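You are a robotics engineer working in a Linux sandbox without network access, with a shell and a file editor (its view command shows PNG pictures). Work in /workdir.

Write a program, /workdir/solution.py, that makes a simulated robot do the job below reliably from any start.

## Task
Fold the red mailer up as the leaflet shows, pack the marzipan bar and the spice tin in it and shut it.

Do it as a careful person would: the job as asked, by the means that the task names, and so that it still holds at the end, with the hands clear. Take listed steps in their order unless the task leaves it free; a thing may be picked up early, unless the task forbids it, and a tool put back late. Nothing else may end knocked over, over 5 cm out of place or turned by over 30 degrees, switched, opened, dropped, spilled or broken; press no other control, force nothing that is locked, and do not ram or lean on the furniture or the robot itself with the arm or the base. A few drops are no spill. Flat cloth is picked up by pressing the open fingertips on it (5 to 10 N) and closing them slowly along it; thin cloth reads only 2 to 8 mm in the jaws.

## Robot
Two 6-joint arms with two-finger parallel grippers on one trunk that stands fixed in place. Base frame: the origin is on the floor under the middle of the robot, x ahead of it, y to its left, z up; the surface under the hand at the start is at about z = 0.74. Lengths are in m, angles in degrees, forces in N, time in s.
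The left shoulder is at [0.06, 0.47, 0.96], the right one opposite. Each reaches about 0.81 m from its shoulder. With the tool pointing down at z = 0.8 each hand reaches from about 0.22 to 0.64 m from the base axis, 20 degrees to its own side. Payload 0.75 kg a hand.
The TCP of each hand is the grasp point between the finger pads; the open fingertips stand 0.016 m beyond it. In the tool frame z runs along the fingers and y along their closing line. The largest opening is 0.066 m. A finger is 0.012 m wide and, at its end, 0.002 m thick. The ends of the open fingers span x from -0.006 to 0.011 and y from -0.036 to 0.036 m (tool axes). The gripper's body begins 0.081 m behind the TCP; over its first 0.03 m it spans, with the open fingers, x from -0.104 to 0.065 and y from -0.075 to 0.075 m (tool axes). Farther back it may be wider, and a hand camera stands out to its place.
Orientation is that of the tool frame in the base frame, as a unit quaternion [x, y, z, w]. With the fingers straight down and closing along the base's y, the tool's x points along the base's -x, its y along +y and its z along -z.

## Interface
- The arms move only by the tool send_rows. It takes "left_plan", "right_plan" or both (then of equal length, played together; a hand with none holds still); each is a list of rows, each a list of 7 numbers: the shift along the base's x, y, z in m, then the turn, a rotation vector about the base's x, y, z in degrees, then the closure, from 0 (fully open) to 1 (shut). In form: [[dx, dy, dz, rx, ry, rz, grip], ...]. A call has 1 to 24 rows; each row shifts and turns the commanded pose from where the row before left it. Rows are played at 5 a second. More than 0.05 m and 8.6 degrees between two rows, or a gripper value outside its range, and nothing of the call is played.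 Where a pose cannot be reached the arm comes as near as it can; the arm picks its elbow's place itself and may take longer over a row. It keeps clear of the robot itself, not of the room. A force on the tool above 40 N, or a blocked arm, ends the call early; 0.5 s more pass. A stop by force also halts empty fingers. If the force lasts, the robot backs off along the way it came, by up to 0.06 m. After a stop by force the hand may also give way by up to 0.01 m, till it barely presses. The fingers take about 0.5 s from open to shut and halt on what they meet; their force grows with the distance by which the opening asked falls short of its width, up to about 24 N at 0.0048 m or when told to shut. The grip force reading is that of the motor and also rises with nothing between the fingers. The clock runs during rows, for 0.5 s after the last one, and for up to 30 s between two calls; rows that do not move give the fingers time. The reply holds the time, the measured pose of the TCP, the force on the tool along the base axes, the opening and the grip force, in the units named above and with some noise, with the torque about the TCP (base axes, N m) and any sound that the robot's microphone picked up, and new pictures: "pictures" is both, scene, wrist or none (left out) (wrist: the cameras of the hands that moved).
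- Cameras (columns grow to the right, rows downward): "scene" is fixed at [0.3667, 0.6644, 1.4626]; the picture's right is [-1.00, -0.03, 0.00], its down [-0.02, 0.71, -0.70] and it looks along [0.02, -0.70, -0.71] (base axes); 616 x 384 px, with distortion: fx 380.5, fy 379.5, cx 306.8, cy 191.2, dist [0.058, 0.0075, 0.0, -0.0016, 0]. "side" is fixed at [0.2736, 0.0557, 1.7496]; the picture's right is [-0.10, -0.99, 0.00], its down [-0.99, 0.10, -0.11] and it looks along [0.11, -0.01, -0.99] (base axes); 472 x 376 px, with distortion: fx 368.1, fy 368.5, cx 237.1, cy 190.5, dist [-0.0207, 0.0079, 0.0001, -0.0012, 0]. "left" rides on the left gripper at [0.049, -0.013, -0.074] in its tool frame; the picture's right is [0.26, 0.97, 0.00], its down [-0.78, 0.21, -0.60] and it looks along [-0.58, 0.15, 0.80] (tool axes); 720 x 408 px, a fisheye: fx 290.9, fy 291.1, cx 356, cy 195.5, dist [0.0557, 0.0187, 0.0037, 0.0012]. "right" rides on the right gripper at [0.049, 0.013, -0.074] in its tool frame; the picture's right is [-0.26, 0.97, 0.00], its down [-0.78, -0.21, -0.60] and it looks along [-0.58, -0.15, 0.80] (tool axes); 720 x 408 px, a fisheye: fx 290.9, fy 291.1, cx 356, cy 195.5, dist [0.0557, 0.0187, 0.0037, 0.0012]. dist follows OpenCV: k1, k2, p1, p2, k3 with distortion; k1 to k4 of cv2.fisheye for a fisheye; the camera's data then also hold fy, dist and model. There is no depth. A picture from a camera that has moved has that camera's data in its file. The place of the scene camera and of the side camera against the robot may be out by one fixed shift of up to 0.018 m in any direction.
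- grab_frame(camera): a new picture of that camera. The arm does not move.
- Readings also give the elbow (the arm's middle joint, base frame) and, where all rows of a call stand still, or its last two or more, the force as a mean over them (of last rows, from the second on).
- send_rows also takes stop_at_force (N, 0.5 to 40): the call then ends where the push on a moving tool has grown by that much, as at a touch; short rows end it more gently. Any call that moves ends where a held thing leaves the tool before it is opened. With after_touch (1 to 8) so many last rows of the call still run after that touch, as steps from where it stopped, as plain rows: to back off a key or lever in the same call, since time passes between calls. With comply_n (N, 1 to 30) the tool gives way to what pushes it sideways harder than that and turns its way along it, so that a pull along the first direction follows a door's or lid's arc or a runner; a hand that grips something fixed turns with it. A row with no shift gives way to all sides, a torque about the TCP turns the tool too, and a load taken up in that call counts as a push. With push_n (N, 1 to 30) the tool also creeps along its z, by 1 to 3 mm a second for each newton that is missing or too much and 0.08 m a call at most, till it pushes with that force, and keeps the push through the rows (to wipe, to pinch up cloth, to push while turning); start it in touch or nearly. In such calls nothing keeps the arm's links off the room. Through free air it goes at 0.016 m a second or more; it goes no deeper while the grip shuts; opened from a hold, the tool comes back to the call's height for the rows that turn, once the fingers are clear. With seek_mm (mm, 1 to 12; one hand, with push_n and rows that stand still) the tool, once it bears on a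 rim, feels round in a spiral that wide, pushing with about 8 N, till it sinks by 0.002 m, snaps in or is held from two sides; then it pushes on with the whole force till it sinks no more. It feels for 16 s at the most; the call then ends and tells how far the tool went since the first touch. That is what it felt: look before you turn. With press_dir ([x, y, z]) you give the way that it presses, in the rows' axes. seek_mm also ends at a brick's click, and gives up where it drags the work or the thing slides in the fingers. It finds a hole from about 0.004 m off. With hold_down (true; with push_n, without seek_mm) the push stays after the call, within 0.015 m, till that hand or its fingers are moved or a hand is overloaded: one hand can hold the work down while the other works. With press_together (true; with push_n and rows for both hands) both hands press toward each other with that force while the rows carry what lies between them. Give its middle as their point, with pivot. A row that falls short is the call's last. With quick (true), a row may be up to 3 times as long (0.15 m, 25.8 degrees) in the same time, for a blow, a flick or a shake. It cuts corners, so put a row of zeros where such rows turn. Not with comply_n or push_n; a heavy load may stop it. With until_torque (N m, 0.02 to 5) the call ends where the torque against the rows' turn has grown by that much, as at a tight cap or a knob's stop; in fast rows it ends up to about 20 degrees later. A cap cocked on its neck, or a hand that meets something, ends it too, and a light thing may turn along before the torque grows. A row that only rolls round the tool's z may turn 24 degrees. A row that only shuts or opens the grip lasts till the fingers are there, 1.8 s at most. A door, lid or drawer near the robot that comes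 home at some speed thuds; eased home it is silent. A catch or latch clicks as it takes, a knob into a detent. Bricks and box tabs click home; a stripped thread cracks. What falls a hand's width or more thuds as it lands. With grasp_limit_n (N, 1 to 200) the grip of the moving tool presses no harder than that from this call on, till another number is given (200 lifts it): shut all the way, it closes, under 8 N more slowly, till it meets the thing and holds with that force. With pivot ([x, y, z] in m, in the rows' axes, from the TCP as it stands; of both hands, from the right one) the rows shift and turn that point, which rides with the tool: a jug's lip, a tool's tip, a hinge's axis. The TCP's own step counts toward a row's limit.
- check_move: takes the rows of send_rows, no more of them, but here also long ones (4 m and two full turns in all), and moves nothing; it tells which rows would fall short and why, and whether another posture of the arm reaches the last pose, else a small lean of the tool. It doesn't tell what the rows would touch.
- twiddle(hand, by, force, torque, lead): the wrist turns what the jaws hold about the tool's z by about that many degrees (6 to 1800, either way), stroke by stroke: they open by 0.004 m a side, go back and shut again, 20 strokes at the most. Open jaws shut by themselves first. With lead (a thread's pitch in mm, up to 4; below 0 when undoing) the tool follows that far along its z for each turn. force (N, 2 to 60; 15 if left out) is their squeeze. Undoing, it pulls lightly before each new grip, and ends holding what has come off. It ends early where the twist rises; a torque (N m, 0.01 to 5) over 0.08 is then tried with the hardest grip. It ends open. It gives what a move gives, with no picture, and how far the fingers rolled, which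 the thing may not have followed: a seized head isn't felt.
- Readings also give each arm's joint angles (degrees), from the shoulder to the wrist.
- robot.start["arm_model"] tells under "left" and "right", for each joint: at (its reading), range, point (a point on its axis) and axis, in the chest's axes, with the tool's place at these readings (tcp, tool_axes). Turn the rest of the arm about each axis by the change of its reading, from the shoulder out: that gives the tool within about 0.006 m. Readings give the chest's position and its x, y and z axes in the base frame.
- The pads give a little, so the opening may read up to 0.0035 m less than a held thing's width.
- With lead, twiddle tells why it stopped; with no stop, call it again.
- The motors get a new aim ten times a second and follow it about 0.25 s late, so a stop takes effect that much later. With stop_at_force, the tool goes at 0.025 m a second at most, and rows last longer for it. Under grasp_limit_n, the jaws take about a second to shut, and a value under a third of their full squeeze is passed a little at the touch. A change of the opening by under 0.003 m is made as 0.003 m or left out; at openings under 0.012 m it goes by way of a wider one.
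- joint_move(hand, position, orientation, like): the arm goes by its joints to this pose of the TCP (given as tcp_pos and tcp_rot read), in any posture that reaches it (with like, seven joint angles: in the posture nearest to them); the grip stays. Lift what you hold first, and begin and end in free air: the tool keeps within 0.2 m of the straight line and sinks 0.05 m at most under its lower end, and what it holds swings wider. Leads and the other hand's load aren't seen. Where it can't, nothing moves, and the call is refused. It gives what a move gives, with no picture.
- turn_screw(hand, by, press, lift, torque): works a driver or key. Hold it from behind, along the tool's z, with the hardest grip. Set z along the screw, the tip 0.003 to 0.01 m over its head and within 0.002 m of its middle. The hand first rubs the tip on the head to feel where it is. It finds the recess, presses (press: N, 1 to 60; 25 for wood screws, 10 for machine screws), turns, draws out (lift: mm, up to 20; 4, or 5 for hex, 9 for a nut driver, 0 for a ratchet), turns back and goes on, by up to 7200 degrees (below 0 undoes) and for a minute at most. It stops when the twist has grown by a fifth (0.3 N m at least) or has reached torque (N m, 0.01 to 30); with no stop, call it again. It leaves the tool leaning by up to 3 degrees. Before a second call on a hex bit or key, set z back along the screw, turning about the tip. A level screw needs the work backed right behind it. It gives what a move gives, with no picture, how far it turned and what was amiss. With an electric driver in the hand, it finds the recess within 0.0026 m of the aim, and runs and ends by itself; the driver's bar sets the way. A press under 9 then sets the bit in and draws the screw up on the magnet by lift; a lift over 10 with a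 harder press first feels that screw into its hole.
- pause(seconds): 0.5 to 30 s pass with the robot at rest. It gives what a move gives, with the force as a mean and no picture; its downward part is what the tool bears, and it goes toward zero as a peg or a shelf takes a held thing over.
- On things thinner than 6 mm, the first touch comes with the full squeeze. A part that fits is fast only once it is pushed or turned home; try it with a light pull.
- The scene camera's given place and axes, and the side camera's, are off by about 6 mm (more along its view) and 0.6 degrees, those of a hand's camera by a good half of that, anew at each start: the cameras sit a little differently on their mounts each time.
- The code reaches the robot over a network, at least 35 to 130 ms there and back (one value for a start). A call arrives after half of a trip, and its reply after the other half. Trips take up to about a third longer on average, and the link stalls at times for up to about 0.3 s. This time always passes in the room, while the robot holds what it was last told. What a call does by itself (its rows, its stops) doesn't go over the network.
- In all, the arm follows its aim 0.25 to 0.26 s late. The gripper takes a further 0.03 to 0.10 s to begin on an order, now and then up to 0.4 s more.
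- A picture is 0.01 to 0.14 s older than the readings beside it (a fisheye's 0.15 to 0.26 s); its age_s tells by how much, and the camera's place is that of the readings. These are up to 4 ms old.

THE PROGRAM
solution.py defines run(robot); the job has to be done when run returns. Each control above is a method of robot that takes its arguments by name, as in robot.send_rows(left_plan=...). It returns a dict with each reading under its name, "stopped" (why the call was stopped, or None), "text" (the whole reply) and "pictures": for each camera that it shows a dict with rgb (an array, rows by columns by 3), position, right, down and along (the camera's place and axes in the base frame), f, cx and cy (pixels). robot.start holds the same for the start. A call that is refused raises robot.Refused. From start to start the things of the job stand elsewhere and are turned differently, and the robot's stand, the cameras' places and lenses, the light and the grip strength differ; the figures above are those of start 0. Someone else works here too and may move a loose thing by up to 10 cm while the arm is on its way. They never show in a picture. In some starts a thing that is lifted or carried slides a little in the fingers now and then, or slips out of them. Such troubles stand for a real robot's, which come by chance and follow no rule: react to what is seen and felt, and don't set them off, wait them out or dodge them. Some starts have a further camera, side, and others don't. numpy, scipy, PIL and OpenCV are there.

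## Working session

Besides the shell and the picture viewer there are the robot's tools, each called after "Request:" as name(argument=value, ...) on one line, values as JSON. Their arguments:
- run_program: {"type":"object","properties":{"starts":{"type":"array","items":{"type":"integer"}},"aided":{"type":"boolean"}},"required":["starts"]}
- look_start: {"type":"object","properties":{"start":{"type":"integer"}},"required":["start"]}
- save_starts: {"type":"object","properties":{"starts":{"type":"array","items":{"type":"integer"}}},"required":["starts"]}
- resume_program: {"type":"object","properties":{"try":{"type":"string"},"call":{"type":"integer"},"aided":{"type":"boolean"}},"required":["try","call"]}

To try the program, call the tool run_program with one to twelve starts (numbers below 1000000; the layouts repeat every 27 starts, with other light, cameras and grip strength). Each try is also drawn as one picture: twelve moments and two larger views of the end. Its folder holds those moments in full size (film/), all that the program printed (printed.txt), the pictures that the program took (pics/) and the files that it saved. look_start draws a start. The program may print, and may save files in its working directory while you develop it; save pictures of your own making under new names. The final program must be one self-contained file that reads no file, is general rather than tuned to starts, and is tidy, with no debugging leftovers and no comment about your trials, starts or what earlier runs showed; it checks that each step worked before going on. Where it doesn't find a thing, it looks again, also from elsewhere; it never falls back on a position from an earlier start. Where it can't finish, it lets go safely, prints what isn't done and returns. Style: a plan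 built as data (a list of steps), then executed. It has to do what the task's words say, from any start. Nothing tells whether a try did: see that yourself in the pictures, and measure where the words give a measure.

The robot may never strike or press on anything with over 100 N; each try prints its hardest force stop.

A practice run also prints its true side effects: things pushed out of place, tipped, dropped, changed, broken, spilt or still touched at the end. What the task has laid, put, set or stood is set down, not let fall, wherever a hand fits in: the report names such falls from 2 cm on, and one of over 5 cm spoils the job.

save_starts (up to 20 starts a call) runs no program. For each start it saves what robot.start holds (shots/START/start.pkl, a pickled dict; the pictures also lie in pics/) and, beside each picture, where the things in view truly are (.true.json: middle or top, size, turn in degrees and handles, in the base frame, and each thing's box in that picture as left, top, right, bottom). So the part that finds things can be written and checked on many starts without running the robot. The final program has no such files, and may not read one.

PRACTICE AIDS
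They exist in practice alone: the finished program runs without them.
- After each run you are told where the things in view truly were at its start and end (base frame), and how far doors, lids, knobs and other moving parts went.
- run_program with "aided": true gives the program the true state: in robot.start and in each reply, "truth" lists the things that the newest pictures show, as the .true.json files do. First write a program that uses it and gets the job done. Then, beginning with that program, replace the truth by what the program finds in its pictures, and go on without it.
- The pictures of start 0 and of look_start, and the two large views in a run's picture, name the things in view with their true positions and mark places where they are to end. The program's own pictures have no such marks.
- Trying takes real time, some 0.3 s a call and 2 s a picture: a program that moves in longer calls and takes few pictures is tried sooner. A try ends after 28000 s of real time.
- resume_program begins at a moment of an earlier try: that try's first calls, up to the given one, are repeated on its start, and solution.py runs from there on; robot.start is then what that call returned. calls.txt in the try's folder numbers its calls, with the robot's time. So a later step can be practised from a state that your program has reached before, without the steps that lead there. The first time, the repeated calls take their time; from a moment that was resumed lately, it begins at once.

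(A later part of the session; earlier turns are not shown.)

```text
truly, parts that move: red mailer right back ear turns from 90 (shut) to 0 (open) degrees: 0 at the start, -9.9 to 161 on the way, 89.5 at the end; red mailer right outer wall turns from 90 (shut) to 0 (open) degrees: -0 at the start, -0.1 to 90.5 on the way, 89.6 at the end; red mailer right wall top turns from 90 (shut) to 0 (open) degrees: 0 at the start, 0 to 104.4 on the way, 84.8 at the end; red mailer right lid wing turns from 90 (shut) to 0 (open) degrees: 0 at the start, 0 to 159 on the way, 93.3 at the end; red mailer right inner wall turns from 90 (shut) to 0 (open) degrees: 0 at the start, 0 to 111 on the way, 94.5 at the end; red mailer back wall turns from 90 (shut) to 0 (open) degrees: -0 at the start, -0 to 146.2 on the way, 91.2 at the end; red mailer lid turns from 90 (shut) to 0 (open) degrees: -0 at the start, -5.3 to 91.3 on the way, 91.3 at the end; red mailer right front ear turns from 90 (shut) to 0 (open) degrees: -0 at the start, -13.4 to 160 on the way, 89.5 at the end
The mailer is folded, packed and shut.

start 33: the program ran to its end; ended at 1711 s after 892 calls; force stops 0; side effects: none; picture: runs/060_start33/film.png
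truly, at the start (base frame, m): red mailer middle [0.335, 0.011, 0.741], turned -84.0 degrees; marzipan bar middle [0.344, 0.32, 0.749], turned -40.0 degrees; red mailer inside top [0.339, 0.011, 0.743], turned -84.0 degrees; spice tin middle [0.406, -0.344, 0.749], turned -148.0 degrees; red mailer right outer wall middle [0.348, -0.119, 0.741], turned to -0.0 degrees (shut 90.0, open 0.0); red mailer right wall top middle [0.351, -0.153, 0.741], turned to 0.0 degrees (shut 90.0, open 0.0); red mailer right inner wall middle [0.355, -0.187, 0.741], turned to 0.0 degrees (shut 90.0, open 0.0); red mailer right front ear middle [0.261, -0.117, 0.741], turned to -0.0 degrees (shut 90.0, open 0.0); red mailer right back ear middle [0.433, -0.1, 0.741], turned to 0.0 degrees (shut 90.0, open 0.0); red mailer left wall top middle [0.318, 0.175, 0.741], turned to 0.0 degrees (shut 90.0, open 0.0); red mailer left inner wall middle [0.315, 0.209, 0.741], turned to 0.0 degrees (shut 90.0, open 0.0); red mailer left back ear middle [0.409, 0.139, 0.741], turned to 0.0 degrees (shut 90.0, open 0.0); red mailer left outer wall middle [0.322, 0.14, 0.741], turned to -0.0 degrees (shut 90.0, open 0.0); red mailer front wall middle [0.247, 0.002, 0.741], turned to 0.0 degrees (shut 90.0, open 0.0); red mailer back wall middle [0.423, 0.02, 0.741], turned to -0.0 degrees (shut 90.0, open 0.0); red mailer left lid wing middle [0.498, 0.138, 0.741], turned to 0.0 degrees (shut 90.0, open 0.0)
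truly, at the end (base frame, m): red mailer middle [0.406, 0.001, 0.741], turned -93.0 degrees; marzipan bar middle [0.408, 0.012, 0.77], turned -91.0 degrees; red mailer inside top [0.41, 0.001, 0.743], turned -93.0 degrees; spice tin middle [0.41, -0.003, 0.752], turned 177.0 degrees; red mailer right wall top middle [0.401, -0.094, 0.804], turned to 94.0 degrees (shut 90.0, open 0.0); red mailer left wall top middle [0.412, 0.096, 0.804], turned to 94.4 degrees (shut 90.0, open 0.0); red mailer right outer wall middle [0.401, -0.097, 0.773], turned to 89.6 degrees (shut 90.0, open 0.0); red mailer left outer wall middle [0.412, 0.099, 0.773], turned to 89.6 degrees (shut 90.0, open 0.0); red mailer right front ear middle [0.369, -0.092, 0.772], turned to 89.5 degrees (shut 90.0, open 0.0); red mailer right inner wall middle [0.401, -0.09, 0.773], turned to 85.3 degrees (shut 90.0, open 0.0); red mailer left front ear middle [0.38, 0.098, 0.772], turned to 89.5 degrees (shut 90.0, open 0.0); red mailer left inner wall middle [0.411, 0.092, 0.773], turned to 85.0 degrees (shut 90.0, open 0.0); red mailer left back ear middle [0.442, 0.094, 0.771], turned to 89.5 degrees (shut 90.0, open 0.0); red mailer right lid wing middle [0.402, -0.084, 0.779], turned to 93.7 degrees (shut 90.0, open 0.0); red mailer left lid wing middle [0.412, 0.087, 0.779], turned to 92.7 degrees (shut 90.0, open 0.0); red mailer lid middle [0.407, 0.001, 0.802], turned to 91.3 degrees (shut 90.0, open 0.0)
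truly, parts that move: red mailer right outer wall turns from 90 (shut) to 0 (open) degrees: -0 at the start, -0.1 to 90.6 on the way, 89.6 at the end; red mailer right wall top turns from 90 (shut) to 0 (open) degrees: 0 at the start, 0 to 106.2 on the way, 94 at the end; red mailer right inner wall turns from 90 (shut) to 0 (open) degrees: 0 at the start, 0 to 108.3 on the way, 85.3 at the end; red mailer right front ear turns from 90 (shut) to 0 (open) degrees: -0 at the start, -12.1 to 159.4 on the way, 89.5 at the end; red mailer right back ear turns from 90 (shut) to 0 (open) degrees: 0 at the start, -10.7 to 162.7 on the way, 89.5 at the end; red mailer left wall top turns from 90 (shut) to 0 (open) degrees: 0 at the start, 0 to 109.9 on the way, 94.4 at the end; red mailer left inner wall turns from 90 (shut) to 0 (open) degrees: 0 at the start, -0.1 to 108.6 on the way, 85 at the end; red mailer left back ear turns from 90 (shut) to 0 (open) degrees: 0 at the start, -24.4 to 164.6 on the way, 89.5 at the end
raise the back wall: the finger slips off the wing's edge
pack the marzipan bar: the mailer is not where it was
pack the marzipan bar: the mailer is not where it was
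pack the marzipan bar: the mailer is not where it was
The mailer is folded, packed and shut.

start 34: the program ran to its end; ended at 1432 s after 779 calls; force stops 0; side effects: none; picture: runs/060_start34/film.png
truly, at the start (base frame, m): red mailer middle [0.325, 0.012, 0.741], turned -103.0 degrees; marzipan bar middle [0.474, 0.358, 0.749], turned -26.0 degrees; red mailer inside top [0.329, 0.011, 0.743], turned -103.0 degrees; spice tin middle [0.499, -0.32, 0.749], turned 155.0 degrees; red mailer left front ear middle [0.268, 0.149, 0.741], turned to -0.0 degrees (shut 90.0, open 0.0); red mailer left outer wall middle [0.355, 0.139, 0.741], turned to -0.0 degrees (shut 90.0, open 0.0); red mailer left wall top middle [0.363, 0.173, 0.741], turned to 0.0 degrees (shut 90.0, open 0.0); red mailer right wall top middle [0.288, -0.148, 0.741], turned to 0.0 degrees (shut 90.0, open 0.0); red mailer left inner wall middle [0.371, 0.206, 0.741], turned to 0.0 degrees (shut 90.0, open 0.0); red mailer right inner wall middle [0.28, -0.182, 0.741], turned to 0.0 degrees (shut 90.0, open 0.0); red mailer right outer wall middle [0.296, -0.114, 0.741], turned to -0.0 degrees (shut 90.0, open 0.0); red mailer right back ear middle [0.382, -0.125, 0.741], turned to 0.0 degrees (shut 90.0, open 0.0); red mailer left back ear middle [0.437, 0.109, 0.741], turned to 0.0 degrees (shut 90.0, open 0.0); red mailer right front ear middle [0.214, -0.085, 0.741], turned to -0.0 degrees (shut 90.0, open 0.0); red mailer front wall middle [0.24, 0.032, 0.741], turned to 0.0 degrees (shut 90.0, open 0.0); red mailer right lid wing middle [0.47, -0.135, 0.741], turned to 0.0 degrees (shut 90.0, open 0.0)
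truly, at the end (base frame, m): red mailer middle [0.399, -0.001, 0.741], turned -92.0 degrees; marzipan bar middle [0.406, -0.001, 0.77], turned -93.0 degrees; red mailer inside top [0.403, -0.001, 0.743], turned -92.0 degrees; spice tin middle [0.403, -0.004, 0.752], turned -3.0 degrees; red mailer right wall top middle [0.396, -0.096, 0.805], turned to 84.3 degrees (shut 90.0, open 0.0); red mailer left wall top middle [0.403, 0.094, 0.804], turned to 93.5 degrees (shut 90.0, open 0.0); red mailer right outer wall middle [0.396, -0.099, 0.773], turned to 89.6 degrees (shut 90.0, open 0.0); red mailer left outer wall middle [0.403, 0.097, 0.773], turned to 89.6 degrees (shut 90.0, open 0.0); red mailer right front ear middle [0.364, -0.095, 0.772], turned to 89.5 degrees (shut 90.0, open 0.0); red mailer left front ear middle [0.371, 0.095, 0.772], turned to 89.9 degrees (shut 90.0, open 0.0); red mailer right inner wall middle [0.396, -0.092, 0.774], turned to 95.0 degrees (shut 90.0, open 0.0); red mailer right back ear middle [0.427, -0.097, 0.771], turned to 89.5 degrees (shut 90.0, open 0.0); red mailer left back ear middle [0.434, 0.093, 0.771], turned to 89.9 degrees (shut 90.0, open 0.0); red mailer left inner wall middle [0.403, 0.09, 0.773], turned to 85.9 degrees (shut 90.0, open 0.0); red mailer left lid wing middle [0.404, 0.085, 0.779], turned to 91.7 degrees (shut 90.0, open 0.0); red mailer right lid wing middle [0.397, -0.087, 0.779], turned to 92.7 degrees (shut 90.0, open 0.0)
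truly, parts that move: red mailer left front ear turns from 90 (shut) to 0 (open) degrees: -0 at the start, -18.7 to 166.3 on the way, 89.9 at the end; red mailer left outer wall turns from 90 (shut) to 0 (open) degrees: -0 at the start, -0.1 to 90.5 on the way, 89.6 at the end; red mailer left wall top turns from 90 (shut) to 0 (open) degrees: 0 at the start, 0 to 105.1 on the way, 93.5 at the end; red mailer right wall top turns from 90 (shut) to 0 (open) degrees: 0 at the start, 0 to 105.5 on the way, 84.3 at the end; red mailer left inner wall turns from 90 (shut) to 0 (open) degrees: 0 at the start, -0.1 to 113.7 on the way, 85.9 at the end; red mailer right inner wall turns from 90 (shut) to 0 (open) degrees: 0 at the start, 0 to 114.7 on the way, 95 at the end; red mailer right outer wall turns from 90 (shut) to 0 (open) degrees: -0 at the start, -0.1 to 90.6 on the way, 89.6 at the end; red mailer right back ear turns from 90 (shut) to 0 (open) degrees: 0 at the start, -10.2 to 160.9 on the way, 89.5 at the end
lift the left side: the left knee stands at 2 degrees
The mailer is folded, packed and shut.

start 35: the program ran to its end; ended at 1351 s after 733 calls; force stops 0; side effects: none; picture: runs/060_start35/film.png
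truly, at the start (base frame, m): red mailer middle [0.368, -0.014, 0.741], turned -86.0 degrees; marzipan bar middle [0.297, 0.315, 0.749], turned 19.0 degrees; red mailer inside top [0.372, -0.014, 0.743], turned -86.0 degrees; spice tin middle [0.44, -0.371, 0.749], turned 150.0 degrees; red mailer left wall top middle [0.357, 0.15, 0.741], turned to 0.0 degrees (shut 90.0, open 0.0); red mailer left inner wall middle [0.354, 0.184, 0.741], turned to 0.0 degrees (shut 90.0, open 0.0); red mailer left outer wall middle [0.359, 0.115, 0.741], turned to -0.0 degrees (shut 90.0, open 0.0); red mailer left front ear middle [0.273, 0.099, 0.741], turned to -0.0 degrees (shut 90.0, open 0.0); red mailer right front ear middle [0.29, -0.14, 0.741], turned to -0.0 degrees (shut 90.0, open 0.0); red mailer right wall top middle [0.38, -0.179, 0.741], turned to 0.0 degrees (shut 90.0, open 0.0); red mailer right inner wall middle [0.382, -0.213, 0.741], turned to 0.0 degrees (shut 90.0, open 0.0); red mailer right outer wall middle [0.377, -0.144, 0.741], turned to -0.0 degrees (shut 90.0, open 0.0); red mailer left back ear middle [0.446, 0.112, 0.741], turned to 0.0 degrees (shut 90.0, open 0.0); red mailer front wall middle [0.281, -0.02, 0.741], turned to 0.0 degrees (shut 90.0, open 0.0); red mailer right back ear middle [0.463, -0.128, 0.741], turned to 0.0 degrees (shut 90.0, open 0.0); red mailer back wall middle [0.456, -0.008, 0.741], turned to -0.0 degrees (shut 90.0, open 0.0)
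truly, at the end (base frame, m): red mailer middle [0.404, 0.004, 0.741], turned -91.0 degrees; marzipan bar middle [0.412, 0.003, 0.77], turned -90.0 degrees; red mailer inside top [0.408, 0.004, 0.743], turned -91.0 degrees; spice tin middle [0.408, 0.002, 0.752], turned 0.0 degrees; red mailer right wall top middle [0.403, -0.092, 0.804], turned to 94.0 degrees (shut 90.0, open 0.0); red mailer left wall top middle [0.405, 0.099, 0.804], turned to 93.4 degrees (shut 90.0, open 0.0); red mailer right outer wall middle [0.403, -0.095, 0.773], turned to 89.6 degrees (shut 90.0, open 0.0); red mailer left outer wall middle [0.405, 0.102, 0.773], turned to 89.6 degrees (shut 90.0, open 0.0); red mailer right front ear middle [0.371, -0.091, 0.772], turned to 89.5 degrees (shut 90.0, open 0.0); red mailer left front ear middle [0.374, 0.099, 0.772], turned to 89.6 degrees (shut 90.0, open 0.0); red mailer right inner wall middle [0.403, -0.088, 0.773], turned to 85.3 degrees (shut 90.0, open 0.0); red mailer left back ear middle [0.436, 0.098, 0.771], turned to 89.6 degrees (shut 90.0, open 0.0); red mailer left inner wall middle [0.405, 0.095, 0.773], turned to 86.0 degrees (shut 90.0, open 0.0); red mailer right lid wing middle [0.404, -0.082, 0.779], turned to 93.3 degrees (shut 90.0, open 0.0); red mailer left lid wing middle [0.406, 0.09, 0.779], turned to 91.9 degrees (shut 90.0, open 0.0); red mailer lid middle [0.404, 0.004, 0.802], turned to 91.3 degrees (shut 90.0, open 0.0)
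truly, parts that move: red mailer left wall top turns from 90 (shut) to 0 (open) degrees: 0 at the start, 0 to 105.7 on the way, 93.4 at the end; red mailer left inner wall turns from 90 (shut) to 0 (open) degrees: 0 at the start, -0.1 to 113.8 on the way, 86 at the end; red mailer left outer wall turns from 90 (shut) to 0 (open) degrees: -0 at the start, -0.1 to 90.5 on the way, 89.6 at the end; red mailer left front ear turns from 90 (shut) to 0 (open) degrees: -0 at the start, -14 to 169.9 on the way, 89.6 at the end; red mailer right front ear turns from 90 (shut) to 0 (open) degrees: -0 at the start, -14 to 162.9 on the way, 89.5 at the end; red mailer right wall top turns from 90 (shut) to 0 (open) degrees: 0 at the start, 0 to 105.7 on the way, 94 at the end; red mailer right inner wall turns from 90 (shut) to 0 (open) degrees: 0 at the start, -0.1 to 114.2 on the way, 85.3 at the end; red mailer right outer wall turns from 90 (shut) to 0 (open) degrees: -0 at the start, -0 to 90.9 on the way, 89.6 at the end
The mailer is folded, packed and shut.

start 36: the program ran to its end; ended at 1468 s after 774 calls; force stops 0; side effects: none; picture: runs/060_start36/film.png
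truly, at the start (base frame, m): red mailer middle [0.357, -0.051, 0.741], turned -81.0 degrees; marzipan bar middle [0.482, 0.229, 0.749], turned 23.0 degrees; red mailer inside top [0.36, -0.05, 0.743], turned -81.0 degrees; spice tin middle [0.288, -0.376, 0.749], turned 177.0 degrees; red mailer right inner wall middle [0.388, -0.247, 0.741], turned to 0.0 degrees (shut 90.0, open 0.0); red mailer right wall top middle [0.383, -0.213, 0.741], turned to 0.0 degrees (shut 90.0, open 0.0); red mailer right outer wall middle [0.377, -0.179, 0.741], turned to -0.0 degrees (shut 90.0, open 0.0); red mailer right back ear middle [0.461, -0.155, 0.741], turned to 0.0 degrees (shut 90.0, open 0.0); red mailer right front ear middle [0.29, -0.183, 0.741], turned to -0.0 degrees (shut 90.0, open 0.0); red mailer left front ear middle [0.252, 0.054, 0.741], turned to -0.0 degrees (shut 90.0, open 0.0); red mailer right lid wing middle [0.547, -0.132, 0.741], turned to 0.0 degrees (shut 90.0, open 0.0); red mailer left outer wall middle [0.336, 0.078, 0.741], turned to -0.0 degrees (shut 90.0, open 0.0); red mailer left wall top middle [0.33, 0.112, 0.741], turned to 0.0 degrees (shut 90.0, open 0.0); red mailer left inner wall middle [0.325, 0.146, 0.741], turned to 0.0 degrees (shut 90.0, open 0.0); red mailer back wall middle [0.444, -0.036, 0.741], turned to -0.0 degrees (shut 90.0, open 0.0); red mailer front wall middle [0.27, -0.065, 0.741], turned to 0.0 degrees (shut 90.0, open 0.0)
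truly, at the end (base frame, m): red mailer middle [0.406, -0.005, 0.741], turned -93.0 degrees; marzipan bar middle [0.413, -0.002, 0.77], turned 87.0 degrees; red mailer inside top [0.41, -0.005, 0.743], turned -93.0 degrees; spice tin middle [0.409, -0.006, 0.752], turned 176.0 degrees; red mailer right wall top middle [0.4, -0.1, 0.804], turned to 94.0 degrees (shut 90.0, open 0.0); red mailer left wall top middle [0.411, 0.09, 0.804], turned to 93.3 degrees (shut 90.0, open 0.0); red mailer right outer wall middle [0.4, -0.103, 0.773], turned to 89.6 degrees (shut 90.0, open 0.0); red mailer left outer wall middle [0.412, 0.094, 0.773], turned to 89.6 degrees (shut 90.0, open 0.0); red mailer right front ear middle [0.369, -0.098, 0.772], turned to 89.5 degrees (shut 90.0, open 0.0); red mailer right inner wall middle [0.401, -0.096, 0.773], turned to 85.3 degrees (shut 90.0, open 0.0); red mailer left front ear middle [0.38, 0.092, 0.772], turned to 89.9 degrees (shut 90.0, open 0.0); red mailer left inner wall middle [0.411, 0.086, 0.773], turned to 86.0 degrees (shut 90.0, open 0.0); red mailer left back ear middle [0.442, 0.088, 0.771], turned to 90.0 degrees (shut 90.0, open 0.0); red mailer left lid wing middle [0.412, 0.082, 0.779], turned to 89.0 degrees (shut 90.0, open 0.0); red mailer right lid wing middle [0.402, -0.09, 0.779], turned to 94.6 degrees (shut 90.0, open 0.0); red mailer lid middle [0.406, -0.005, 0.802], turned to 91.3 degrees (shut 90.0, open 0.0)
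truly, parts that move: red mailer right inner wall turns from 90 (shut) to 0 (open) degrees: 0 at the start, 0 to 110.9 on the way, 85.3 at the end; red mailer right wall top turns from 90 (shut) to 0 (open) degrees: 0 at the start, 0 to 104.4 on the way, 94 at the end; red mailer right outer wall turns from 90 (shut) to 0 (open) degrees: -0 at the start, -0.1 to 90.5 on the way, 89.6 at the end; red mailer right back ear turns from 90 (shut) to 0 (open) degrees: 0 at the start, -10.4 to 163.3 on the way, 89.5 at the end; red mailer right front ear turns from 90 (shut) to 0 (open) degrees: -0 at the start, -19.9 to 160.5 on the way, 89.5 at the end; red mailer left front ear turns from 90 (shut) to 0 (open) degrees: -0 at the start, -19.9 to 166.7 on the way, 89.9 at the end; red mailer right lid wing turns from 90 (shut) to 0 (open) degrees: 0 at the start, 0 to 160.6 on the way, 94.6 at the end; red mailer left outer wall turns from 90 (shut) to 0 (open) degrees: -0 at the start, -0.1 to 90.4 on the way, 89.6 at the end
raise the back wall: the finger slips off the wing's edge
The mailer is folded, packed and shut.

start 37: the program ran to its end; ended at 1520 s after 783 calls; force stops 0; side effects: none; picture: runs/060_start37/film.png
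truly, at the start (base frame, m): red mailer middle [0.327, -0.044, 0.741], turned -55.0 degrees; marzipan bar middle [0.398, 0.317, 0.749], turned -20.0 degrees; red mailer inside top [0.33, -0.041, 0.743], turned -55.0 degrees; spice tin middle [0.261, -0.329, 0.749], turned -158.0 degrees; red mailer right wall top middle [0.421, -0.179, 0.741], turned to 0.0 degrees (shut 90.0, open 0.0); red mailer right outer wall middle [0.401, -0.15, 0.741], turned to -0.0 degrees (shut 90.0, open 0.0); red mailer right inner wall middle [0.441, -0.207, 0.741], turned to 0.0 degrees (shut 90.0, open 0.0); red mailer left back ear middle [0.329, 0.104, 0.741], turned to 0.0 degrees (shut 90.0, open 0.0); red mailer right front ear middle [0.324, -0.192, 0.741], turned to -0.0 degrees (shut 90.0, open 0.0); red mailer left lid wing middle [0.407, 0.147, 0.741], turned to 0.0 degrees (shut 90.0, open 0.0); red mailer left outer wall middle [0.252, 0.063, 0.741], turned to -0.0 degrees (shut 90.0, open 0.0); red mailer left wall top middle [0.232, 0.091, 0.741], turned to 0.0 degrees (shut 90.0, open 0.0); red mailer right back ear middle [0.466, -0.092, 0.741], turned to 0.0 degrees (shut 90.0, open 0.0); red mailer back wall middle [0.399, 0.007, 0.741], turned to -0.0 degrees (shut 90.0, open 0.0); red mailer left inner wall middle [0.213, 0.119, 0.741], turned to 0.0 degrees (shut 90.0, open 0.0); red mailer lid middle [0.47, 0.056, 0.741], turned to -0.0 degrees (shut 90.0, open 0.0)
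truly, at the end (base frame, m): red mailer middle [0.403, -0.001, 0.741], turned -95.0 degrees; marzipan bar middle [0.407, 0.003, 0.77], turned -95.0 degrees; red mailer inside top [0.407, -0.001, 0.743], turned -95.0 degrees; spice tin middle [0.407, -0.003, 0.752], turned 175.0 degrees; red mailer right wall top middle [0.394, -0.096, 0.804], turned to 94.0 degrees (shut 90.0, open 0.0); red mailer left wall top middle [0.412, 0.094, 0.804], turned to 94.2 degrees (shut 90.0, open 0.0); red mailer right outer wall middle [0.394, -0.099, 0.773], turned to 89.6 degrees (shut 90.0, open 0.0); red mailer left outer wall middle [0.412, 0.097, 0.773], turned to 89.6 degrees (shut 90.0, open 0.0); red mailer right front ear middle [0.363, -0.093, 0.772], turned to 89.5 degrees (shut 90.0, open 0.0); red mailer right back ear middle [0.425, -0.099, 0.771], turned to 89.5 degrees (shut 90.0, open 0.0); red mailer right inner wall middle [0.395, -0.092, 0.773], turned to 85.4 degrees (shut 90.0, open 0.0); red mailer left front ear middle [0.38, 0.097, 0.772], turned to 89.5 degrees (shut 90.0, open 0.0); red mailer left inner wall middle [0.411, 0.09, 0.773], turned to 85.1 degrees (shut 90.0, open 0.0); red mailer left back ear middle [0.442, 0.091, 0.771], turned to 89.5 degrees (shut 90.0, open 0.0); red mailer right lid wing middle [0.396, -0.086, 0.779], turned to 93.8 degrees (shut 90.0, open 0.0); red mailer left lid wing middle [0.412, 0.085, 0.779], turned to 89.9 degrees (shut 90.0, open 0.0)
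truly, parts that move: red mailer right wall top turns from 90 (shut) to 0 (open) degrees: 0 at the start, 0 to 102.6 on the way, 94 at the end; red mailer right outer wall turns from 90 (shut) to 0 (open) degrees: -0 at the start, -0 to 90.6 on the way, 89.6 at the end; red mailer right inner wall turns from 90 (shut) to 0 (open) degrees: 0 at the start, 0 to 108.8 on the way, 85.4 at the end; red mailer left back ear turns from 90 (shut) to 0 (open) degrees: 0 at the start, -23.8 to 164.1 on the way, 89.5 at the end; red mailer right front ear turns from 90 (shut) to 0 (open) degrees: -0 at the start, -12.1 to 163.9 on the way, 89.5 at the end; red mailer left lid wing turns from 90 (shut) to 0 (open) degrees: 0 at the start, 0 to 155.7 on the way, 89.9 at the end; red mailer left outer wall turns from 90 (shut) to 0 (open) degrees: -0 at the start, -0.1 to 90.4 on the way, 89.6 at the end; red mailer left wall top turns from 90 (shut) to 0 (open) degrees: 0 at the start, 0 to 104.7 on the way, 94.2 at the end
lift the left side: the left knee stands at 4 degrees
The mailer is folded, packed and shut.

start 38: the program ran to its end; ended at 1353 s after 710 calls; force stops 0; side effects: none; picture: runs/060_start38/film.png
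truly, at the start (base frame, m): red mailer middle [0.333, 0.058, 0.741], turned -76.0 degrees; marzipan bar middle [0.473, 0.314, 0.749], turned 29.0 degrees; red mailer inside top [0.336, 0.059, 0.743], turned -76.0 degrees; spice tin middle [0.312, -0.31, 0.749], turned -137.0 degrees; red mailer left outer wall middle [0.3, 0.183, 0.741], turned to -0.0 degrees (shut 90.0, open 0.0); red mailer left wall top middle [0.291, 0.217, 0.741], turned to 0.0 degrees (shut 90.0, open 0.0); red mailer left back ear middle [0.386, 0.195, 0.741], turned to 0.0 degrees (shut 90.0, open 0.0); red mailer left inner wall middle [0.283, 0.25, 0.741], turned to 0.0 degrees (shut 90.0, open 0.0); red mailer left front ear middle [0.219, 0.152, 0.741], turned to -0.0 degrees (shut 90.0, open 0.0); red mailer back wall middle [0.418, 0.08, 0.741], turned to -0.0 degrees (shut 90.0, open 0.0); red mailer front wall middle [0.248, 0.036, 0.741], turned to 0.0 degrees (shut 90.0, open 0.0); red mailer right inner wall middle [0.382, -0.135, 0.741], turned to 0.0 degrees (shut 90.0, open 0.0); red mailer right wall top middle [0.374, -0.102, 0.741], turned to 0.0 degrees (shut 90.0, open 0.0); red mailer right front ear middle [0.279, -0.08, 0.741], turned to -0.0 degrees (shut 90.0, open 0.0); red mailer right outer wall middle [0.365, -0.068, 0.741], turned to -0.0 degrees (shut 90.0, open 0.0); red mailer left lid wing middle [0.474, 0.208, 0.741], turned to 0.0 degrees (shut 90.0, open 0.0)
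truly, at the end (base frame, m): red mailer middle [0.413, -0.001, 0.741], turned -89.0 degrees; marzipan bar middle [0.42, -0.001, 0.77], turned 91.0 degrees; spice tin middle [0.414, -0.006, 0.752], turned -180.0 degrees; red mailer right wall top middle [0.414, -0.097, 0.804], turned to 94.2 degrees (shut 90.0, open 0.0); red mailer left wall top middle [0.411, 0.094, 0.804], turned to 93.9 degrees (shut 90.0, open 0.0); red mailer right outer wall middle [0.414, -0.1, 0.773], turned to 89.6 degrees (shut 90.0, open 0.0); red mailer left outer wall middle [0.411, 0.097, 0.773], turned to 89.6 degrees (shut 90.0, open 0.0); red mailer right front ear middle [0.382, -0.097, 0.772], turned to 89.5 degrees (shut 90.0, open 0.0); red mailer right back ear middle [0.445, -0.096, 0.771], turned to 89.5 degrees (shut 90.0, open 0.0); red mailer right inner wall middle [0.414, -0.093, 0.773], turned to 85.1 degrees (shut 90.0, open 0.0); red mailer left front ear middle [0.38, 0.093, 0.772], turned to 89.9 degrees (shut 90.0, open 0.0); red mailer left back ear middle [0.442, 0.094, 0.771], turned to 89.9 degrees (shut 90.0, open 0.0); red mailer left inner wall middle [0.411, 0.09, 0.773], turned to 85.5 degrees (shut 90.0, open 0.0); red mailer right lid wing middle [0.415, -0.087, 0.779], turned to 94.1 degrees (shut 90.0, open 0.0); red mailer left lid wing middle [0.413, 0.085, 0.779], turned to 92.1 degrees (shut 90.0, open 0.0); red mailer lid middle [0.413, -0.001, 0.802], turned to 91.3 degrees (shut 90.0, open 0.0)
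truly, parts that move: red mailer left outer wall turns from 90 (shut) to 0 (open) degrees: -0 at the start, -0.1 to 90.5 on the way, 89.6 at the end; red mailer left wall top turns from 90 (shut) to 0 (open) degrees: 0 at the start, 0 to 104.6 on the way, 93.9 at the end; red mailer left back ear turns from 90 (shut) to 0 (open) degrees: 0 at the start, -22.5 to 163.5 on the way, 89.9 at the end; red mailer left inner wall turns from 90 (shut) to 0 (open) degrees: 0 at the start, -0.1 to 114 on the way, 85.5 at the end; red mailer left front ear turns from 90 (shut) to 0 (open) degrees: -0 at the start, -17 to 168.8 on the way, 89.9 at the end; red mailer back wall turns from 90 (shut) to 0 (open) degrees: -0 at the start, -0 to 145.9 on the way, 91.2 at the end; red mailer front wall turns from 90 (shut) to 0 (open) degrees: 0 at the start, 0 to 142.6 on the way, 89.3 at the end; red mailer right inner wall turns from 90 (shut) to 0 (open) degrees: 0 at the start, 0 to 110.9 on the way, 85.1 at the end
The mailer is folded, packed and shut.

start 39: the program ran to its end; ended at 1435 s after 745 calls; force stops 0; side effects: none; picture: runs/060_start39/film.png
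truly, at the start (base frame, m): red mailer middle [0.358, 0.029, 0.741], turned -126.0 degrees; marzipan bar middle [0.436, 0.365, 0.749], turned -14.0 degrees; red mailer inside top [0.361, 0.027, 0.743], turned -126.0 degrees; spice tin middle [0.416, -0.275, 0.749], turned -154.0 degrees; red mailer right back ear middle [0.357, -0.119, 0.741], turned to 0.0 degrees (shut 90.0, open 0.0); red mailer right outer wall middle [0.282, -0.076, 0.741], turned to -0.0 degrees (shut 90.0, open 0.0); red mailer right wall top middle [0.261, -0.104, 0.741], turned to 0.0 degrees (shut 90.0, open 0.0); red mailer back wall middle [0.429, -0.023, 0.741], turned to -0.0 degrees (shut 90.0, open 0.0); red mailer right inner wall middle [0.241, -0.132, 0.741], turned to 0.0 degrees (shut 90.0, open 0.0); red mailer right lid wing middle [0.434, -0.163, 0.741], turned to 0.0 degrees (shut 90.0, open 0.0); red mailer left front ear middle [0.359, 0.177, 0.741], turned to -0.0 degrees (shut 90.0, open 0.0); red mailer right front ear middle [0.217, -0.017, 0.741], turned to -0.0 degrees (shut 90.0, open 0.0); red mailer lid middle [0.499, -0.073, 0.741], turned to -0.0 degrees (shut 90.0, open 0.0); red mailer left outer wall middle [0.435, 0.134, 0.741], turned to -0.0 degrees (shut 90.0, open 0.0); red mailer left wall top middle [0.455, 0.163, 0.741], turned to 0.0 degrees (shut 90.0, open 0.0); red mailer front wall middle [0.287, 0.081, 0.741], turned to 0.0 degrees (shut 90.0, open 0.0)
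truly, at the end (base frame, m): red mailer middle [0.405, 0.001, 0.741], turned -89.0 degrees; marzipan bar middle [0.413, 0.0, 0.77], turned -90.0 degrees; spice tin middle [0.408, -0.002, 0.752], turned -178.0 degrees; red mailer right wall top middle [0.407, -0.095, 0.805], turned to 84.8 degrees (shut 90.0, open 0.0); red mailer left wall top middle [0.404, 0.096, 0.804], turned to 94.1 degrees (shut 90.0, open 0.0); red mailer right outer wall middle [0.407, -0.098, 0.773], turned to 89.6 degrees (shut 90.0, open 0.0); red mailer left outer wall middle [0.404, 0.099, 0.773], turned to 89.6 degrees (shut 90.0, open 0.0); red mailer left front ear middle [0.372, 0.095, 0.772], turned to 89.5 degrees (shut 90.0, open 0.0); red mailer right front ear middle [0.375, -0.095, 0.772], turned to 89.5 degrees (shut 90.0, open 0.0); red mailer right inner wall middle [0.407, -0.091, 0.774], turned to 94.5 degrees (shut 90.0, open 0.0); red mailer right back ear middle [0.438, -0.094, 0.771], turned to 89.5 degrees (shut 90.0, open 0.0); red mailer left inner wall middle [0.404, 0.092, 0.773], turned to 85.4 degrees (shut 90.0, open 0.0); red mailer left back ear middle [0.435, 0.096, 0.771], turned to 89.5 degrees (shut 90.0, open 0.0); red mailer left lid wing middle [0.405, 0.087, 0.779], turned to 91.1 degrees (shut 90.0, open 0.0); red mailer right lid wing middle [0.408, -0.085, 0.779], turned to 92.9 degrees (shut 90.0, open 0.0); red mailer lid middle [0.406, 0.001, 0.802], turned to 91.5 degrees (shut 90.0, open 0.0)
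truly, parts that move: red mailer right back ear turns from 90 (shut) to 0 (open) degrees: 0 at the start, -10.4 to 161.9 on the way, 89.5 at the end; red mailer right outer wall turns from 90 (shut) to 0 (open) degrees: -0 at the start, -0.1 to 90.7 on the way, 89.6 at the end; red mailer right wall top turns from 90 (shut) to 0 (open) degrees: 0 at the start, 0 to 106.9 on the way, 84.8 at the end; red mailer back wall turns from 90 (shut) to 0 (open) degrees: -0 at the start, -0 to 146.4 on the way, 91.2 at the end; red mailer right inner wall turns from 90 (shut) to 0 (open) degrees: 0 at the start, 0 to 111.4 on the way, 94.5 at the end; red mailer right lid wing turns from 90 (shut) to 0 (open) degrees: 0 at the start, 0 to 158.1 on the way, 92.9 at the end; red mailer left front ear turns from 90 (shut) to 0 (open) degrees: -0 at the start, -12.6 to 164 on the way, 89.5 at the end; red mailer right front ear turns from 90 (shut) to 0 (open) degrees: -0 at the start, -12.6 to 163.4 on the way, 89.5 at the end
The mailer is folded, packed and shut.

start 40: the program ran to its end; ended at 1336 s after 727 calls; force stops 0; side effects: none; picture: runs/060_start40/film.png
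truly, at the start (base frame, m): red mailer middle [0.301, -0.014, 0.741], turned -105.0 degrees; marzipan bar middle [0.452, 0.33, 0.749], turned -2.0 degrees; red mailer inside top [0.305, -0.015, 0.743], turned -105.0 degrees; spice tin middle [0.315, -0.372, 0.749], turned -132.0 degrees; red mailer left outer wall middle [0.334, 0.112, 0.741], turned to -0.0 degrees (shut 90.0, open 0.0); red mailer left wall top middle [0.343, 0.146, 0.741], turned to 0.0 degrees (shut 90.0, open 0.0); red mailer left inner wall middle [0.351, 0.179, 0.741], turned to 0.0 degrees (shut 90.0, open 0.0); red mailer right back ear middle [0.355, -0.152, 0.741], turned to 0.0 degrees (shut 90.0, open 0.0); red mailer left front ear middle [0.248, 0.124, 0.741], turned to -0.0 degrees (shut 90.0, open 0.0); red mailer left back ear middle [0.415, 0.081, 0.741], turned to 0.0 degrees (shut 90.0, open 0.0); red mailer right outer wall middle [0.269, -0.14, 0.741], turned to -0.0 degrees (shut 90.0, open 0.0); red mailer right wall top middle [0.26, -0.173, 0.741], turned to 0.0 degrees (shut 90.0, open 0.0); red mailer back wall middle [0.387, -0.036, 0.741], turned to -0.0 degrees (shut 90.0, open 0.0); red mailer right inner wall middle [0.251, -0.206, 0.741], turned to 0.0 degrees (shut 90.0, open 0.0); red mailer right lid wing middle [0.443, -0.164, 0.741], turned to 0.0 degrees (shut 90.0, open 0.0); red mailer right front ear middle [0.187, -0.108, 0.741], turned to -0.0 degrees (shut 90.0, open 0.0)
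truly, at the end (base frame, m): red mailer middle [0.405, -0.001, 0.741], turned -91.0 degrees; marzipan bar middle [0.412, 0.003, 0.77], turned -92.0 degrees; red mailer inside top [0.409, -0.001, 0.743], turned -91.0 degrees; spice tin middle [0.408, -0.003, 0.752], turned -1.0 degrees; red mailer right wall top middle [0.403, -0.097, 0.804], turned to 94.0 degrees (shut 90.0, open 0.0); red mailer left wall top middle [0.407, 0.094, 0.804], turned to 94.1 degrees (shut 90.0, open 0.0); red mailer left outer wall middle [0.407, 0.097, 0.773], turned to 89.6 degrees (shut 90.0, open 0.0); red mailer right outer wall middle [0.403, -0.1, 0.773], turned to 89.6 degrees (shut 90.0, open 0.0); red mailer left front ear middle [0.375, 0.094, 0.772], turned to 89.5 degrees (shut 90.0, open 0.0); red mailer right front ear middle [0.371, -0.096, 0.772], turned to 89.5 degrees (shut 90.0, open 0.0); red mailer right back ear middle [0.434, -0.097, 0.771], turned to 89.5 degrees (shut 90.0, open 0.0); red mailer left inner wall middle [0.407, 0.09, 0.773], turned to 85.3 degrees (shut 90.0, open 0.0); red mailer right inner wall middle [0.403, -0.093, 0.773], turned to 85.3 degrees (shut 90.0, open 0.0); red mailer left back ear middle [0.438, 0.093, 0.771], turned to 89.5 degrees (shut 90.0, open 0.0); red mailer left lid wing middle [0.408, 0.084, 0.779], turned to 92.7 degrees (shut 90.0, open 0.0); red mailer right lid wing middle [0.404, -0.087, 0.779], turned to 94.0 degrees (shut 90.0, open 0.0)
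truly, parts that move: red mailer left outer wall turns from 90 (shut) to 0 (open) degrees: -0 at the start, -0.1 to 90.4 on the way, 89.6 at the end; red mailer left wall top turns from 90 (shut) to 0 (open) degrees: 0 at the start, 0 to 105 on the way, 94.1 at the end; red mailer left inner wall turns from 90 (shut) to 0 (open) degrees: 0 at the start, -0.1 to 110.3 on the way, 85.3 at the end; red mailer right back ear turns from 90 (shut) to 0 (open) degrees: 0 at the start, -11.4 to 163.3 on the way, 89.5 at the end; red mailer left front ear turns from 90 (shut) to 0 (open) degrees: -0 at the start, -12.2 to 167.9 on the way, 89.5 at the end; red mailer left back ear turns from 90 (shut) to 0 (open) degrees: 0 at the start, -25.6 to 162.4 on the way, 89.5 at the end; red mailer right outer wall turns from 90 (shut) to 0 (open) degrees: -0 at the start, -0.1 to 90.5 on the way, 89.6 at the end; red mailer right wall top turns from 90 (shut) to 0 (open) degrees: 0 at the start, 0 to 103.8 on the way, 94 at the end
The mailer is folded, packed and shut.

start 41: the program ran to its end; ended at 1400 s after 749 calls; force stops 0; side effects: none; picture: runs/060_start41/film.png
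truly, at the start (base frame, m): red mailer middle [0.346, 0.02, 0.741], turned -58.0 degrees; marzipan bar middle [0.318, 0.303, 0.749], turned 18.0 degrees; red mailer inside top [0.349, 0.022, 0.743], turned -58.0 degrees; spice tin middle [0.349, -0.389, 0.749], turned -175.0 degrees; red mailer right front ear middle [0.337, -0.127, 0.741], turned to -0.0 degrees (shut 90.0, open 0.0); red mailer right wall top middle [0.434, -0.119, 0.741], turned to 0.0 degrees (shut 90.0, open 0.0); red mailer right inner wall middle [0.452, -0.148, 0.741], turned to 0.0 degrees (shut 90.0, open 0.0); red mailer right outer wall middle [0.415, -0.09, 0.741], turned to -0.0 degrees (shut 90.0, open 0.0); red mailer right back ear middle [0.483, -0.035, 0.741], turned to 0.0 degrees (shut 90.0, open 0.0); red mailer front wall middle [0.272, -0.027, 0.741], turned to 0.0 degrees (shut 90.0, open 0.0); red mailer left outer wall middle [0.276, 0.13, 0.741], turned to -0.0 degrees (shut 90.0, open 0.0); red mailer left wall top middle [0.258, 0.16, 0.741], turned to 0.0 degrees (shut 90.0, open 0.0); red mailer left front ear middle [0.209, 0.075, 0.741], turned to -0.0 degrees (shut 90.0, open 0.0); red mailer back wall middle [0.42, 0.067, 0.741], turned to -0.0 degrees (shut 90.0, open 0.0); red mailer left inner wall middle [0.24, 0.189, 0.741], turned to 0.0 degrees (shut 90.0, open 0.0); red mailer left back ear middle [0.355, 0.168, 0.741], turned to 0.0 degrees (shut 90.0, open 0.0)
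truly, at the end (base frame, m): red mailer middle [0.41, -0.003, 0.741], turned -93.0 degrees; marzipan bar middle [0.417, -0.001, 0.77], turned -94.0 degrees; red mailer inside top [0.414, -0.004, 0.743], turned -93.0 degrees; spice tin middle [0.414, -0.005, 0.752], turned 176.0 degrees; red mailer left wall top middle [0.416, 0.092, 0.804], turned to 93.3 degrees (shut 90.0, open 0.0); red mailer right wall top middle [0.405, -0.098, 0.804], turned to 93.8 degrees (shut 90.0, open 0.0); red mailer left outer wall middle [0.416, 0.095, 0.773], turned to 89.6 degrees (shut 90.0, open 0.0); red mailer right outer wall middle [0.405, -0.102, 0.773], turned to 89.6 degrees (shut 90.0, open 0.0); red mailer left front ear middle [0.384, 0.093, 0.772], turned to 89.5 degrees (shut 90.0, open 0.0); red mailer right front ear middle [0.373, -0.097, 0.772], turned to 89.5 degrees (shut 90.0, open 0.0); red mailer left inner wall middle [0.415, 0.088, 0.773], turned to 86.0 degrees (shut 90.0, open 0.0); red mailer left back ear middle [0.447, 0.09, 0.771], turned to 89.5 degrees (shut 90.0, open 0.0); red mailer right back ear middle [0.436, -0.1, 0.771], turned to 89.5 degrees (shut 90.0, open 0.0); red mailer right inner wall middle [0.405, -0.095, 0.773], turned to 85.5 degrees (shut 90.0, open 0.0); red mailer left lid wing middle [0.416, 0.082, 0.779], turned to 93.0 degrees (shut 90.0, open 0.0); red mailer right lid wing middle [0.407, -0.088, 0.779], turned to 95.5 degrees (shut 90.0, open 0.0)
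truly, parts that move: red mailer right front ear turns from 90 (shut) to 0 (open) degrees: -0 at the start, -14.2 to 163.6 on the way, 89.5 at the end; red mailer right wall top turns from 90 (shut) to 0 (open) degrees: 0 at the start, 0 to 106.5 on the way, 93.8 at the end; red mailer right inner wall turns from 90 (shut) to 0 (open) degrees: 0 at the start, -0.1 to 112.2 on the way, 85.5 at the end; red mailer right outer wall turns from 90 (shut) to 0 (open) degrees: -0 at the start, -0 to 90.7 on the way, 89.6 at the end; red mailer right back ear turns from 90 (shut) to 0 (open) degrees: 0 at the start, -8 to 164.4 on the way, 89.5 at the end; red mailer front wall turns from 90 (shut) to 0 (open) degrees: 0 at the start, 0 to 141.8 on the way, 89.4 at the end; red mailer left outer wall turns from 90 (shut) to 0 (open) degrees: -0 at the start, -0 to 90.4 on the way, 89.6 at the end; red mailer left wall top turns from 90 (shut) to 0 (open) degrees: 0 at the start, 0 to 105.8 on the way, 93.3 at the end
lift the left side: the left knee stands at 4 degrees
The mailer is folded, packed and shut.
```

```bash
cd /workdir; for k in $(seq 30 41); do echo "$k $(grep END runs/060_start$k/log.txt | grep -oE '(lid|tuck|B|F)=[0-9.]+' | tr '\n' ' ') $(grep -E '^  survey' runs/060_start$k/log.txt | tail -1 | grep -oE '(lid|tuck)=[^ ]+' | tr '\n' ' ')"; grep -E "TEXT|route|renew|fit False|pressed" runs/060_start$k/log.txt | grep -v click | cut -c1-140; done; sed -n '/^STEP 15/,/^STEP 17/p' runs/060_start33/log.txt | cut -c1-140
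```

```text
30  lid=90/? tuck=88/? 
31  lid=90/? tuck=88/? 
    pressed 635 ('l', array([-4.7, -0.0, 0.2]))
32  lid=89/? tuck=88/? 
   TEXT 517 stopped in row 3 (left hand): the held thing left the tool; the commanded pose is now the measured one
    renew 529 left [-0.2 0.1 0.1 0.1 0.1 0.8] -> [-0.3 0.0 0.0 0.4 0.0 0.1]
    renew 530 right [-0.2 0.5 0.3 -0.6 0.0 -0.2] -> [-0.2 0.4 0.4 -0.4 -0.2 -0.1]
33  lid=92/? tuck=88/? 
   TEXT 528 stopped in row 3 (left hand): the held thing left the tool; the commanded pose is now the measured one
    renew 542 left [-0.8 -0.8 1.2 -1.0 -1.0 1.1] -> [-0.1 -0.7 1.2 0.3 -0.4 0.0]
    renew 543 right [-0.0 0.5 0.2 -0.3 -0.2 -0.7] -> [-0.0 0.5 0.2 -0.3 -0.1 -0.1]
34  lid=89/? tuck=88/? 
   TEXT 756 stopped in row 3 (right hand): the held thing left the tool; the commanded pose is now the measured one
    renew 773 left [0.1 0.3 0.0 -0.0 -0.3 0.7] -> [0.1 0.3 -0.1 0.1 -0.2 0.1]
    renew 774 right [-0.1 -0.4 0.8 0.1 -0.2 -0.5] -> [-0.1 -0.7 0.7 -0.7 -0.1 0.6]
35  lid=89/? tuck=88/? 
    pressed 194 ('l', array([4.2, -1.9, 3.5]))
   TEXT 508 stopped in row 3 (left hand): the held thing left the tool; the commanded pose is now the measured one
    renew 522 left [-0.1 0.8 -0.1 -0.3 0.1 1.1] -> [-0.0 0.3 -0.1 0.2 0.2 0.3]
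    renew 523 right [0.4 0.2 0.5 0.2 -0.6 -0.9] -> [0.5 0.2 0.5 -0.2 -0.5 -0.1]
   TEXT 711 stopped in row 3 (right hand): the held thing left the tool; the commanded pose is now the measured one
   TEXT 713 stopped in row 3 (right hand): the held thing left the tool; the commanded pose is now the measured one
    renew 727 left [0.1 0.0 -0.2 0.3 -0.0 0.5] -> [0.1 -0.0 -0.1 0.2 -0.0 0.3]
    renew 728 right [-0.2 0.8 -0.7 -0.3 0.1 -0.2] -> [-0.2 0.8 -0.6 -0.4 -0.1 0.1]
36  lid=89/? tuck=88/? 
    renew 424 right [0.2 0.1 -0.3 -2.2 0.6 2.7] -> [0.2 -0.6 0.9 -0.9 0.1 1.0]
   TEXT 755 stopped in row 3 (right hand): the held thing left the tool; the commanded pose is now the measured one
    renew 768 left [0.2 0.4 0.5 -0.4 -0.3 1.0] -> [0.3 0.0 0.6 0.0 -0.2 0.3]
    renew 769 right [-0.2 -0.1 0.5 0.3 -0.2 -0.6] -> [-0.2 -0.1 0.5 0.3 -0.2 -0.6]
37  lid=89/? tuck=88/? 
    renew 667 right [0.1 0.4 -1.1 -3.3 0.8 3.2] -> [0.1 0.7 -1.0 -1.4 0.3 1.1]
    pressed 699 ('l', array([-5.2, 0.8, -0.7]))
    pressed 727 ('l', array([-4.7, -0.7, -0.6]))
    pressed 748 ('l', array([-4.9, 0.7, -1.2]))
38  lid=93/? tuck=88/? 
    pressed 594 ('r', array([-4.2, -0.2, -1.0]))
39  lid=92/? tuck=88/? 
    renew 479 left [0.4 -0.2 -0.6 2.7 0.1 -2.2] -> [-0.3 -0.2 -0.0 0.1 -0.0 0.0]
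   TEXT 529 stopped in row 3 (left hand): the held thing left the tool; the commanded pose is now the measured one
    renew 542 left [0.5 0.5 -0.6 0.5 0.7 -0.1] -> [0.5 0.0 -0.2 0.4 0.5 -0.1]
    renew 543 right [0.1 0.1 -0.3 -0.7 -0.0 -0.5] -> [0.1 -0.0 -0.2 -0.4 -0.1 -0.2]
40  lid=89/? tuck=88/? 
41  lid=92/? tuck=88/? 
   TEXT 546 stopped in row 3 (left hand): the held thing left the tool; the commanded pose is now the measured one
    renew 559 left [0.0 -0.2 0.1 -0.1 0.0 1.0] -> [-0.1 -0.4 0.1 -0.0 -0.1 0.5]
    renew 560 right [-0.3 0.6 -0.4 -0.7 -0.2 -0.1] -> [-0.3 0.6 -0.2 -0.1 -0.2 -0.3]
STEP 15 pack the spice tin call 548 t 995.0
    item 553 spice [305.0 -375.0 99.0] err [7.0 0.0 9.0] 
    item 556 spice [301.5 -376.5 90.8] err [3.5 -1.5 0.8] 
    item 561 spice [300.7 -375.8 89.5] err [2.7 -0.8 -0.5] 
    held 569 w 52.4 [1.5 0.0 5.0] [0.0 -0.7 0.0] err [1.7 1.9 -3.2] 0
    approach 575 75 11
    item 575 spice [417.3 -3.5 1.9] err [-1.7 1.5 -1.1] 
    fit True 872 74 [419.4 -4.1 2.6]
  survey 582 place [419.4 -4.1 2.6] err [3.4 -2.1 0.6] t0 B=90/? Lt=89/80 Li=90/99 Lw=28/90 Ri=91/98
STEP 16 pack the marzipan bar call 582 t 1073.9
    item 587 marzi [300.0 376.0 90.8] err [3.0 -2.0 0.8] 
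    item 589 marzi [300.0 377.2 89.6] err [3.0 -0.8 -0.4] 
    item 593 marzi [299.3 376.6 91.2] err [2.3 -1.4 1.1] 
    approach 602 0 52
  survey 619 place [416.0 29.0 -6.8] err [3.0 -3.0 0.2] t0 B=91/? Lt=89/80 Li=90/99 Lw=28/90 Ri=91/98
  AMISS ['the mailer is not where it was']
STEP 16 pack the marzipan bar call 619 t 1156.5
    item 623 marzi [292.5 381.0 97.5] err [-1.5 -2.0 6.5] 
    item 625 marzi [296.5 382.2 91.5] err [2.5 -0.8 0.5] 
    item 628 marzi [295.8 381.5 90.8] err [1.8 -1.5 -0.2] 
    approach 637 0 52
  survey 656 place [413.8 52.1 -19.0] err [2.8 -2.9 0.0] t0 B=91/? Lt=89/80 Li=90/99 Lw=28/90 Ri=91/98
  AMISS ['the mailer is not where it was']
STEP 16 pack the marzipan bar call 656 t 1243.0
    item 661 marzi [292.0 387.0 90.0] err [4.0 -3.0 -2.0] 
    item 663 marzi [290.0 387.2 91.6] err [2.0 -2.8 -0.4] 
    item 665 marzi [290.0 387.3 91.8] err [2.0 -2.7 -0.1] 
    approach 674 0 50
  survey 693 place [415.4 79.0 -30.1] err [2.4 -4.0 -0.1] t0 B=91/? Lt=89/80 Li=90/99 Lw=28/90 Ri=91/98
  AMISS ['the mailer is not where it was']
STEP 16 pack the marzipan bar call 693 t 1331.7
    item 698 marzi [290.0 387.0 84.0] err [8.0 -6.0 -8.0] 
    item 700 marzi [285.0 390.3 92.7] err [3.0 -2.7 0.6] 
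    item 702 marzi [285.0 392.5 92.6] err [3.0 -0.5 0.6] 
    held 709 w 45.0 [4.5 0.0 6.5] [0.0 0.0 0.0] err [2.1 -6.3 -3.0] 14
    item 715 marzi [419.5 80.3 61.9] err [2.5 -4.7 0.9] 
  survey 722 place [413.4 72.9 -30.9] err [3.4 -2.1 0.1] t0 B=91/? Lt=89/80 Li=90/99 Lw=28/90 Ri=91/98
STEP 17 fold the left wing in call 722 t 1396.0
```

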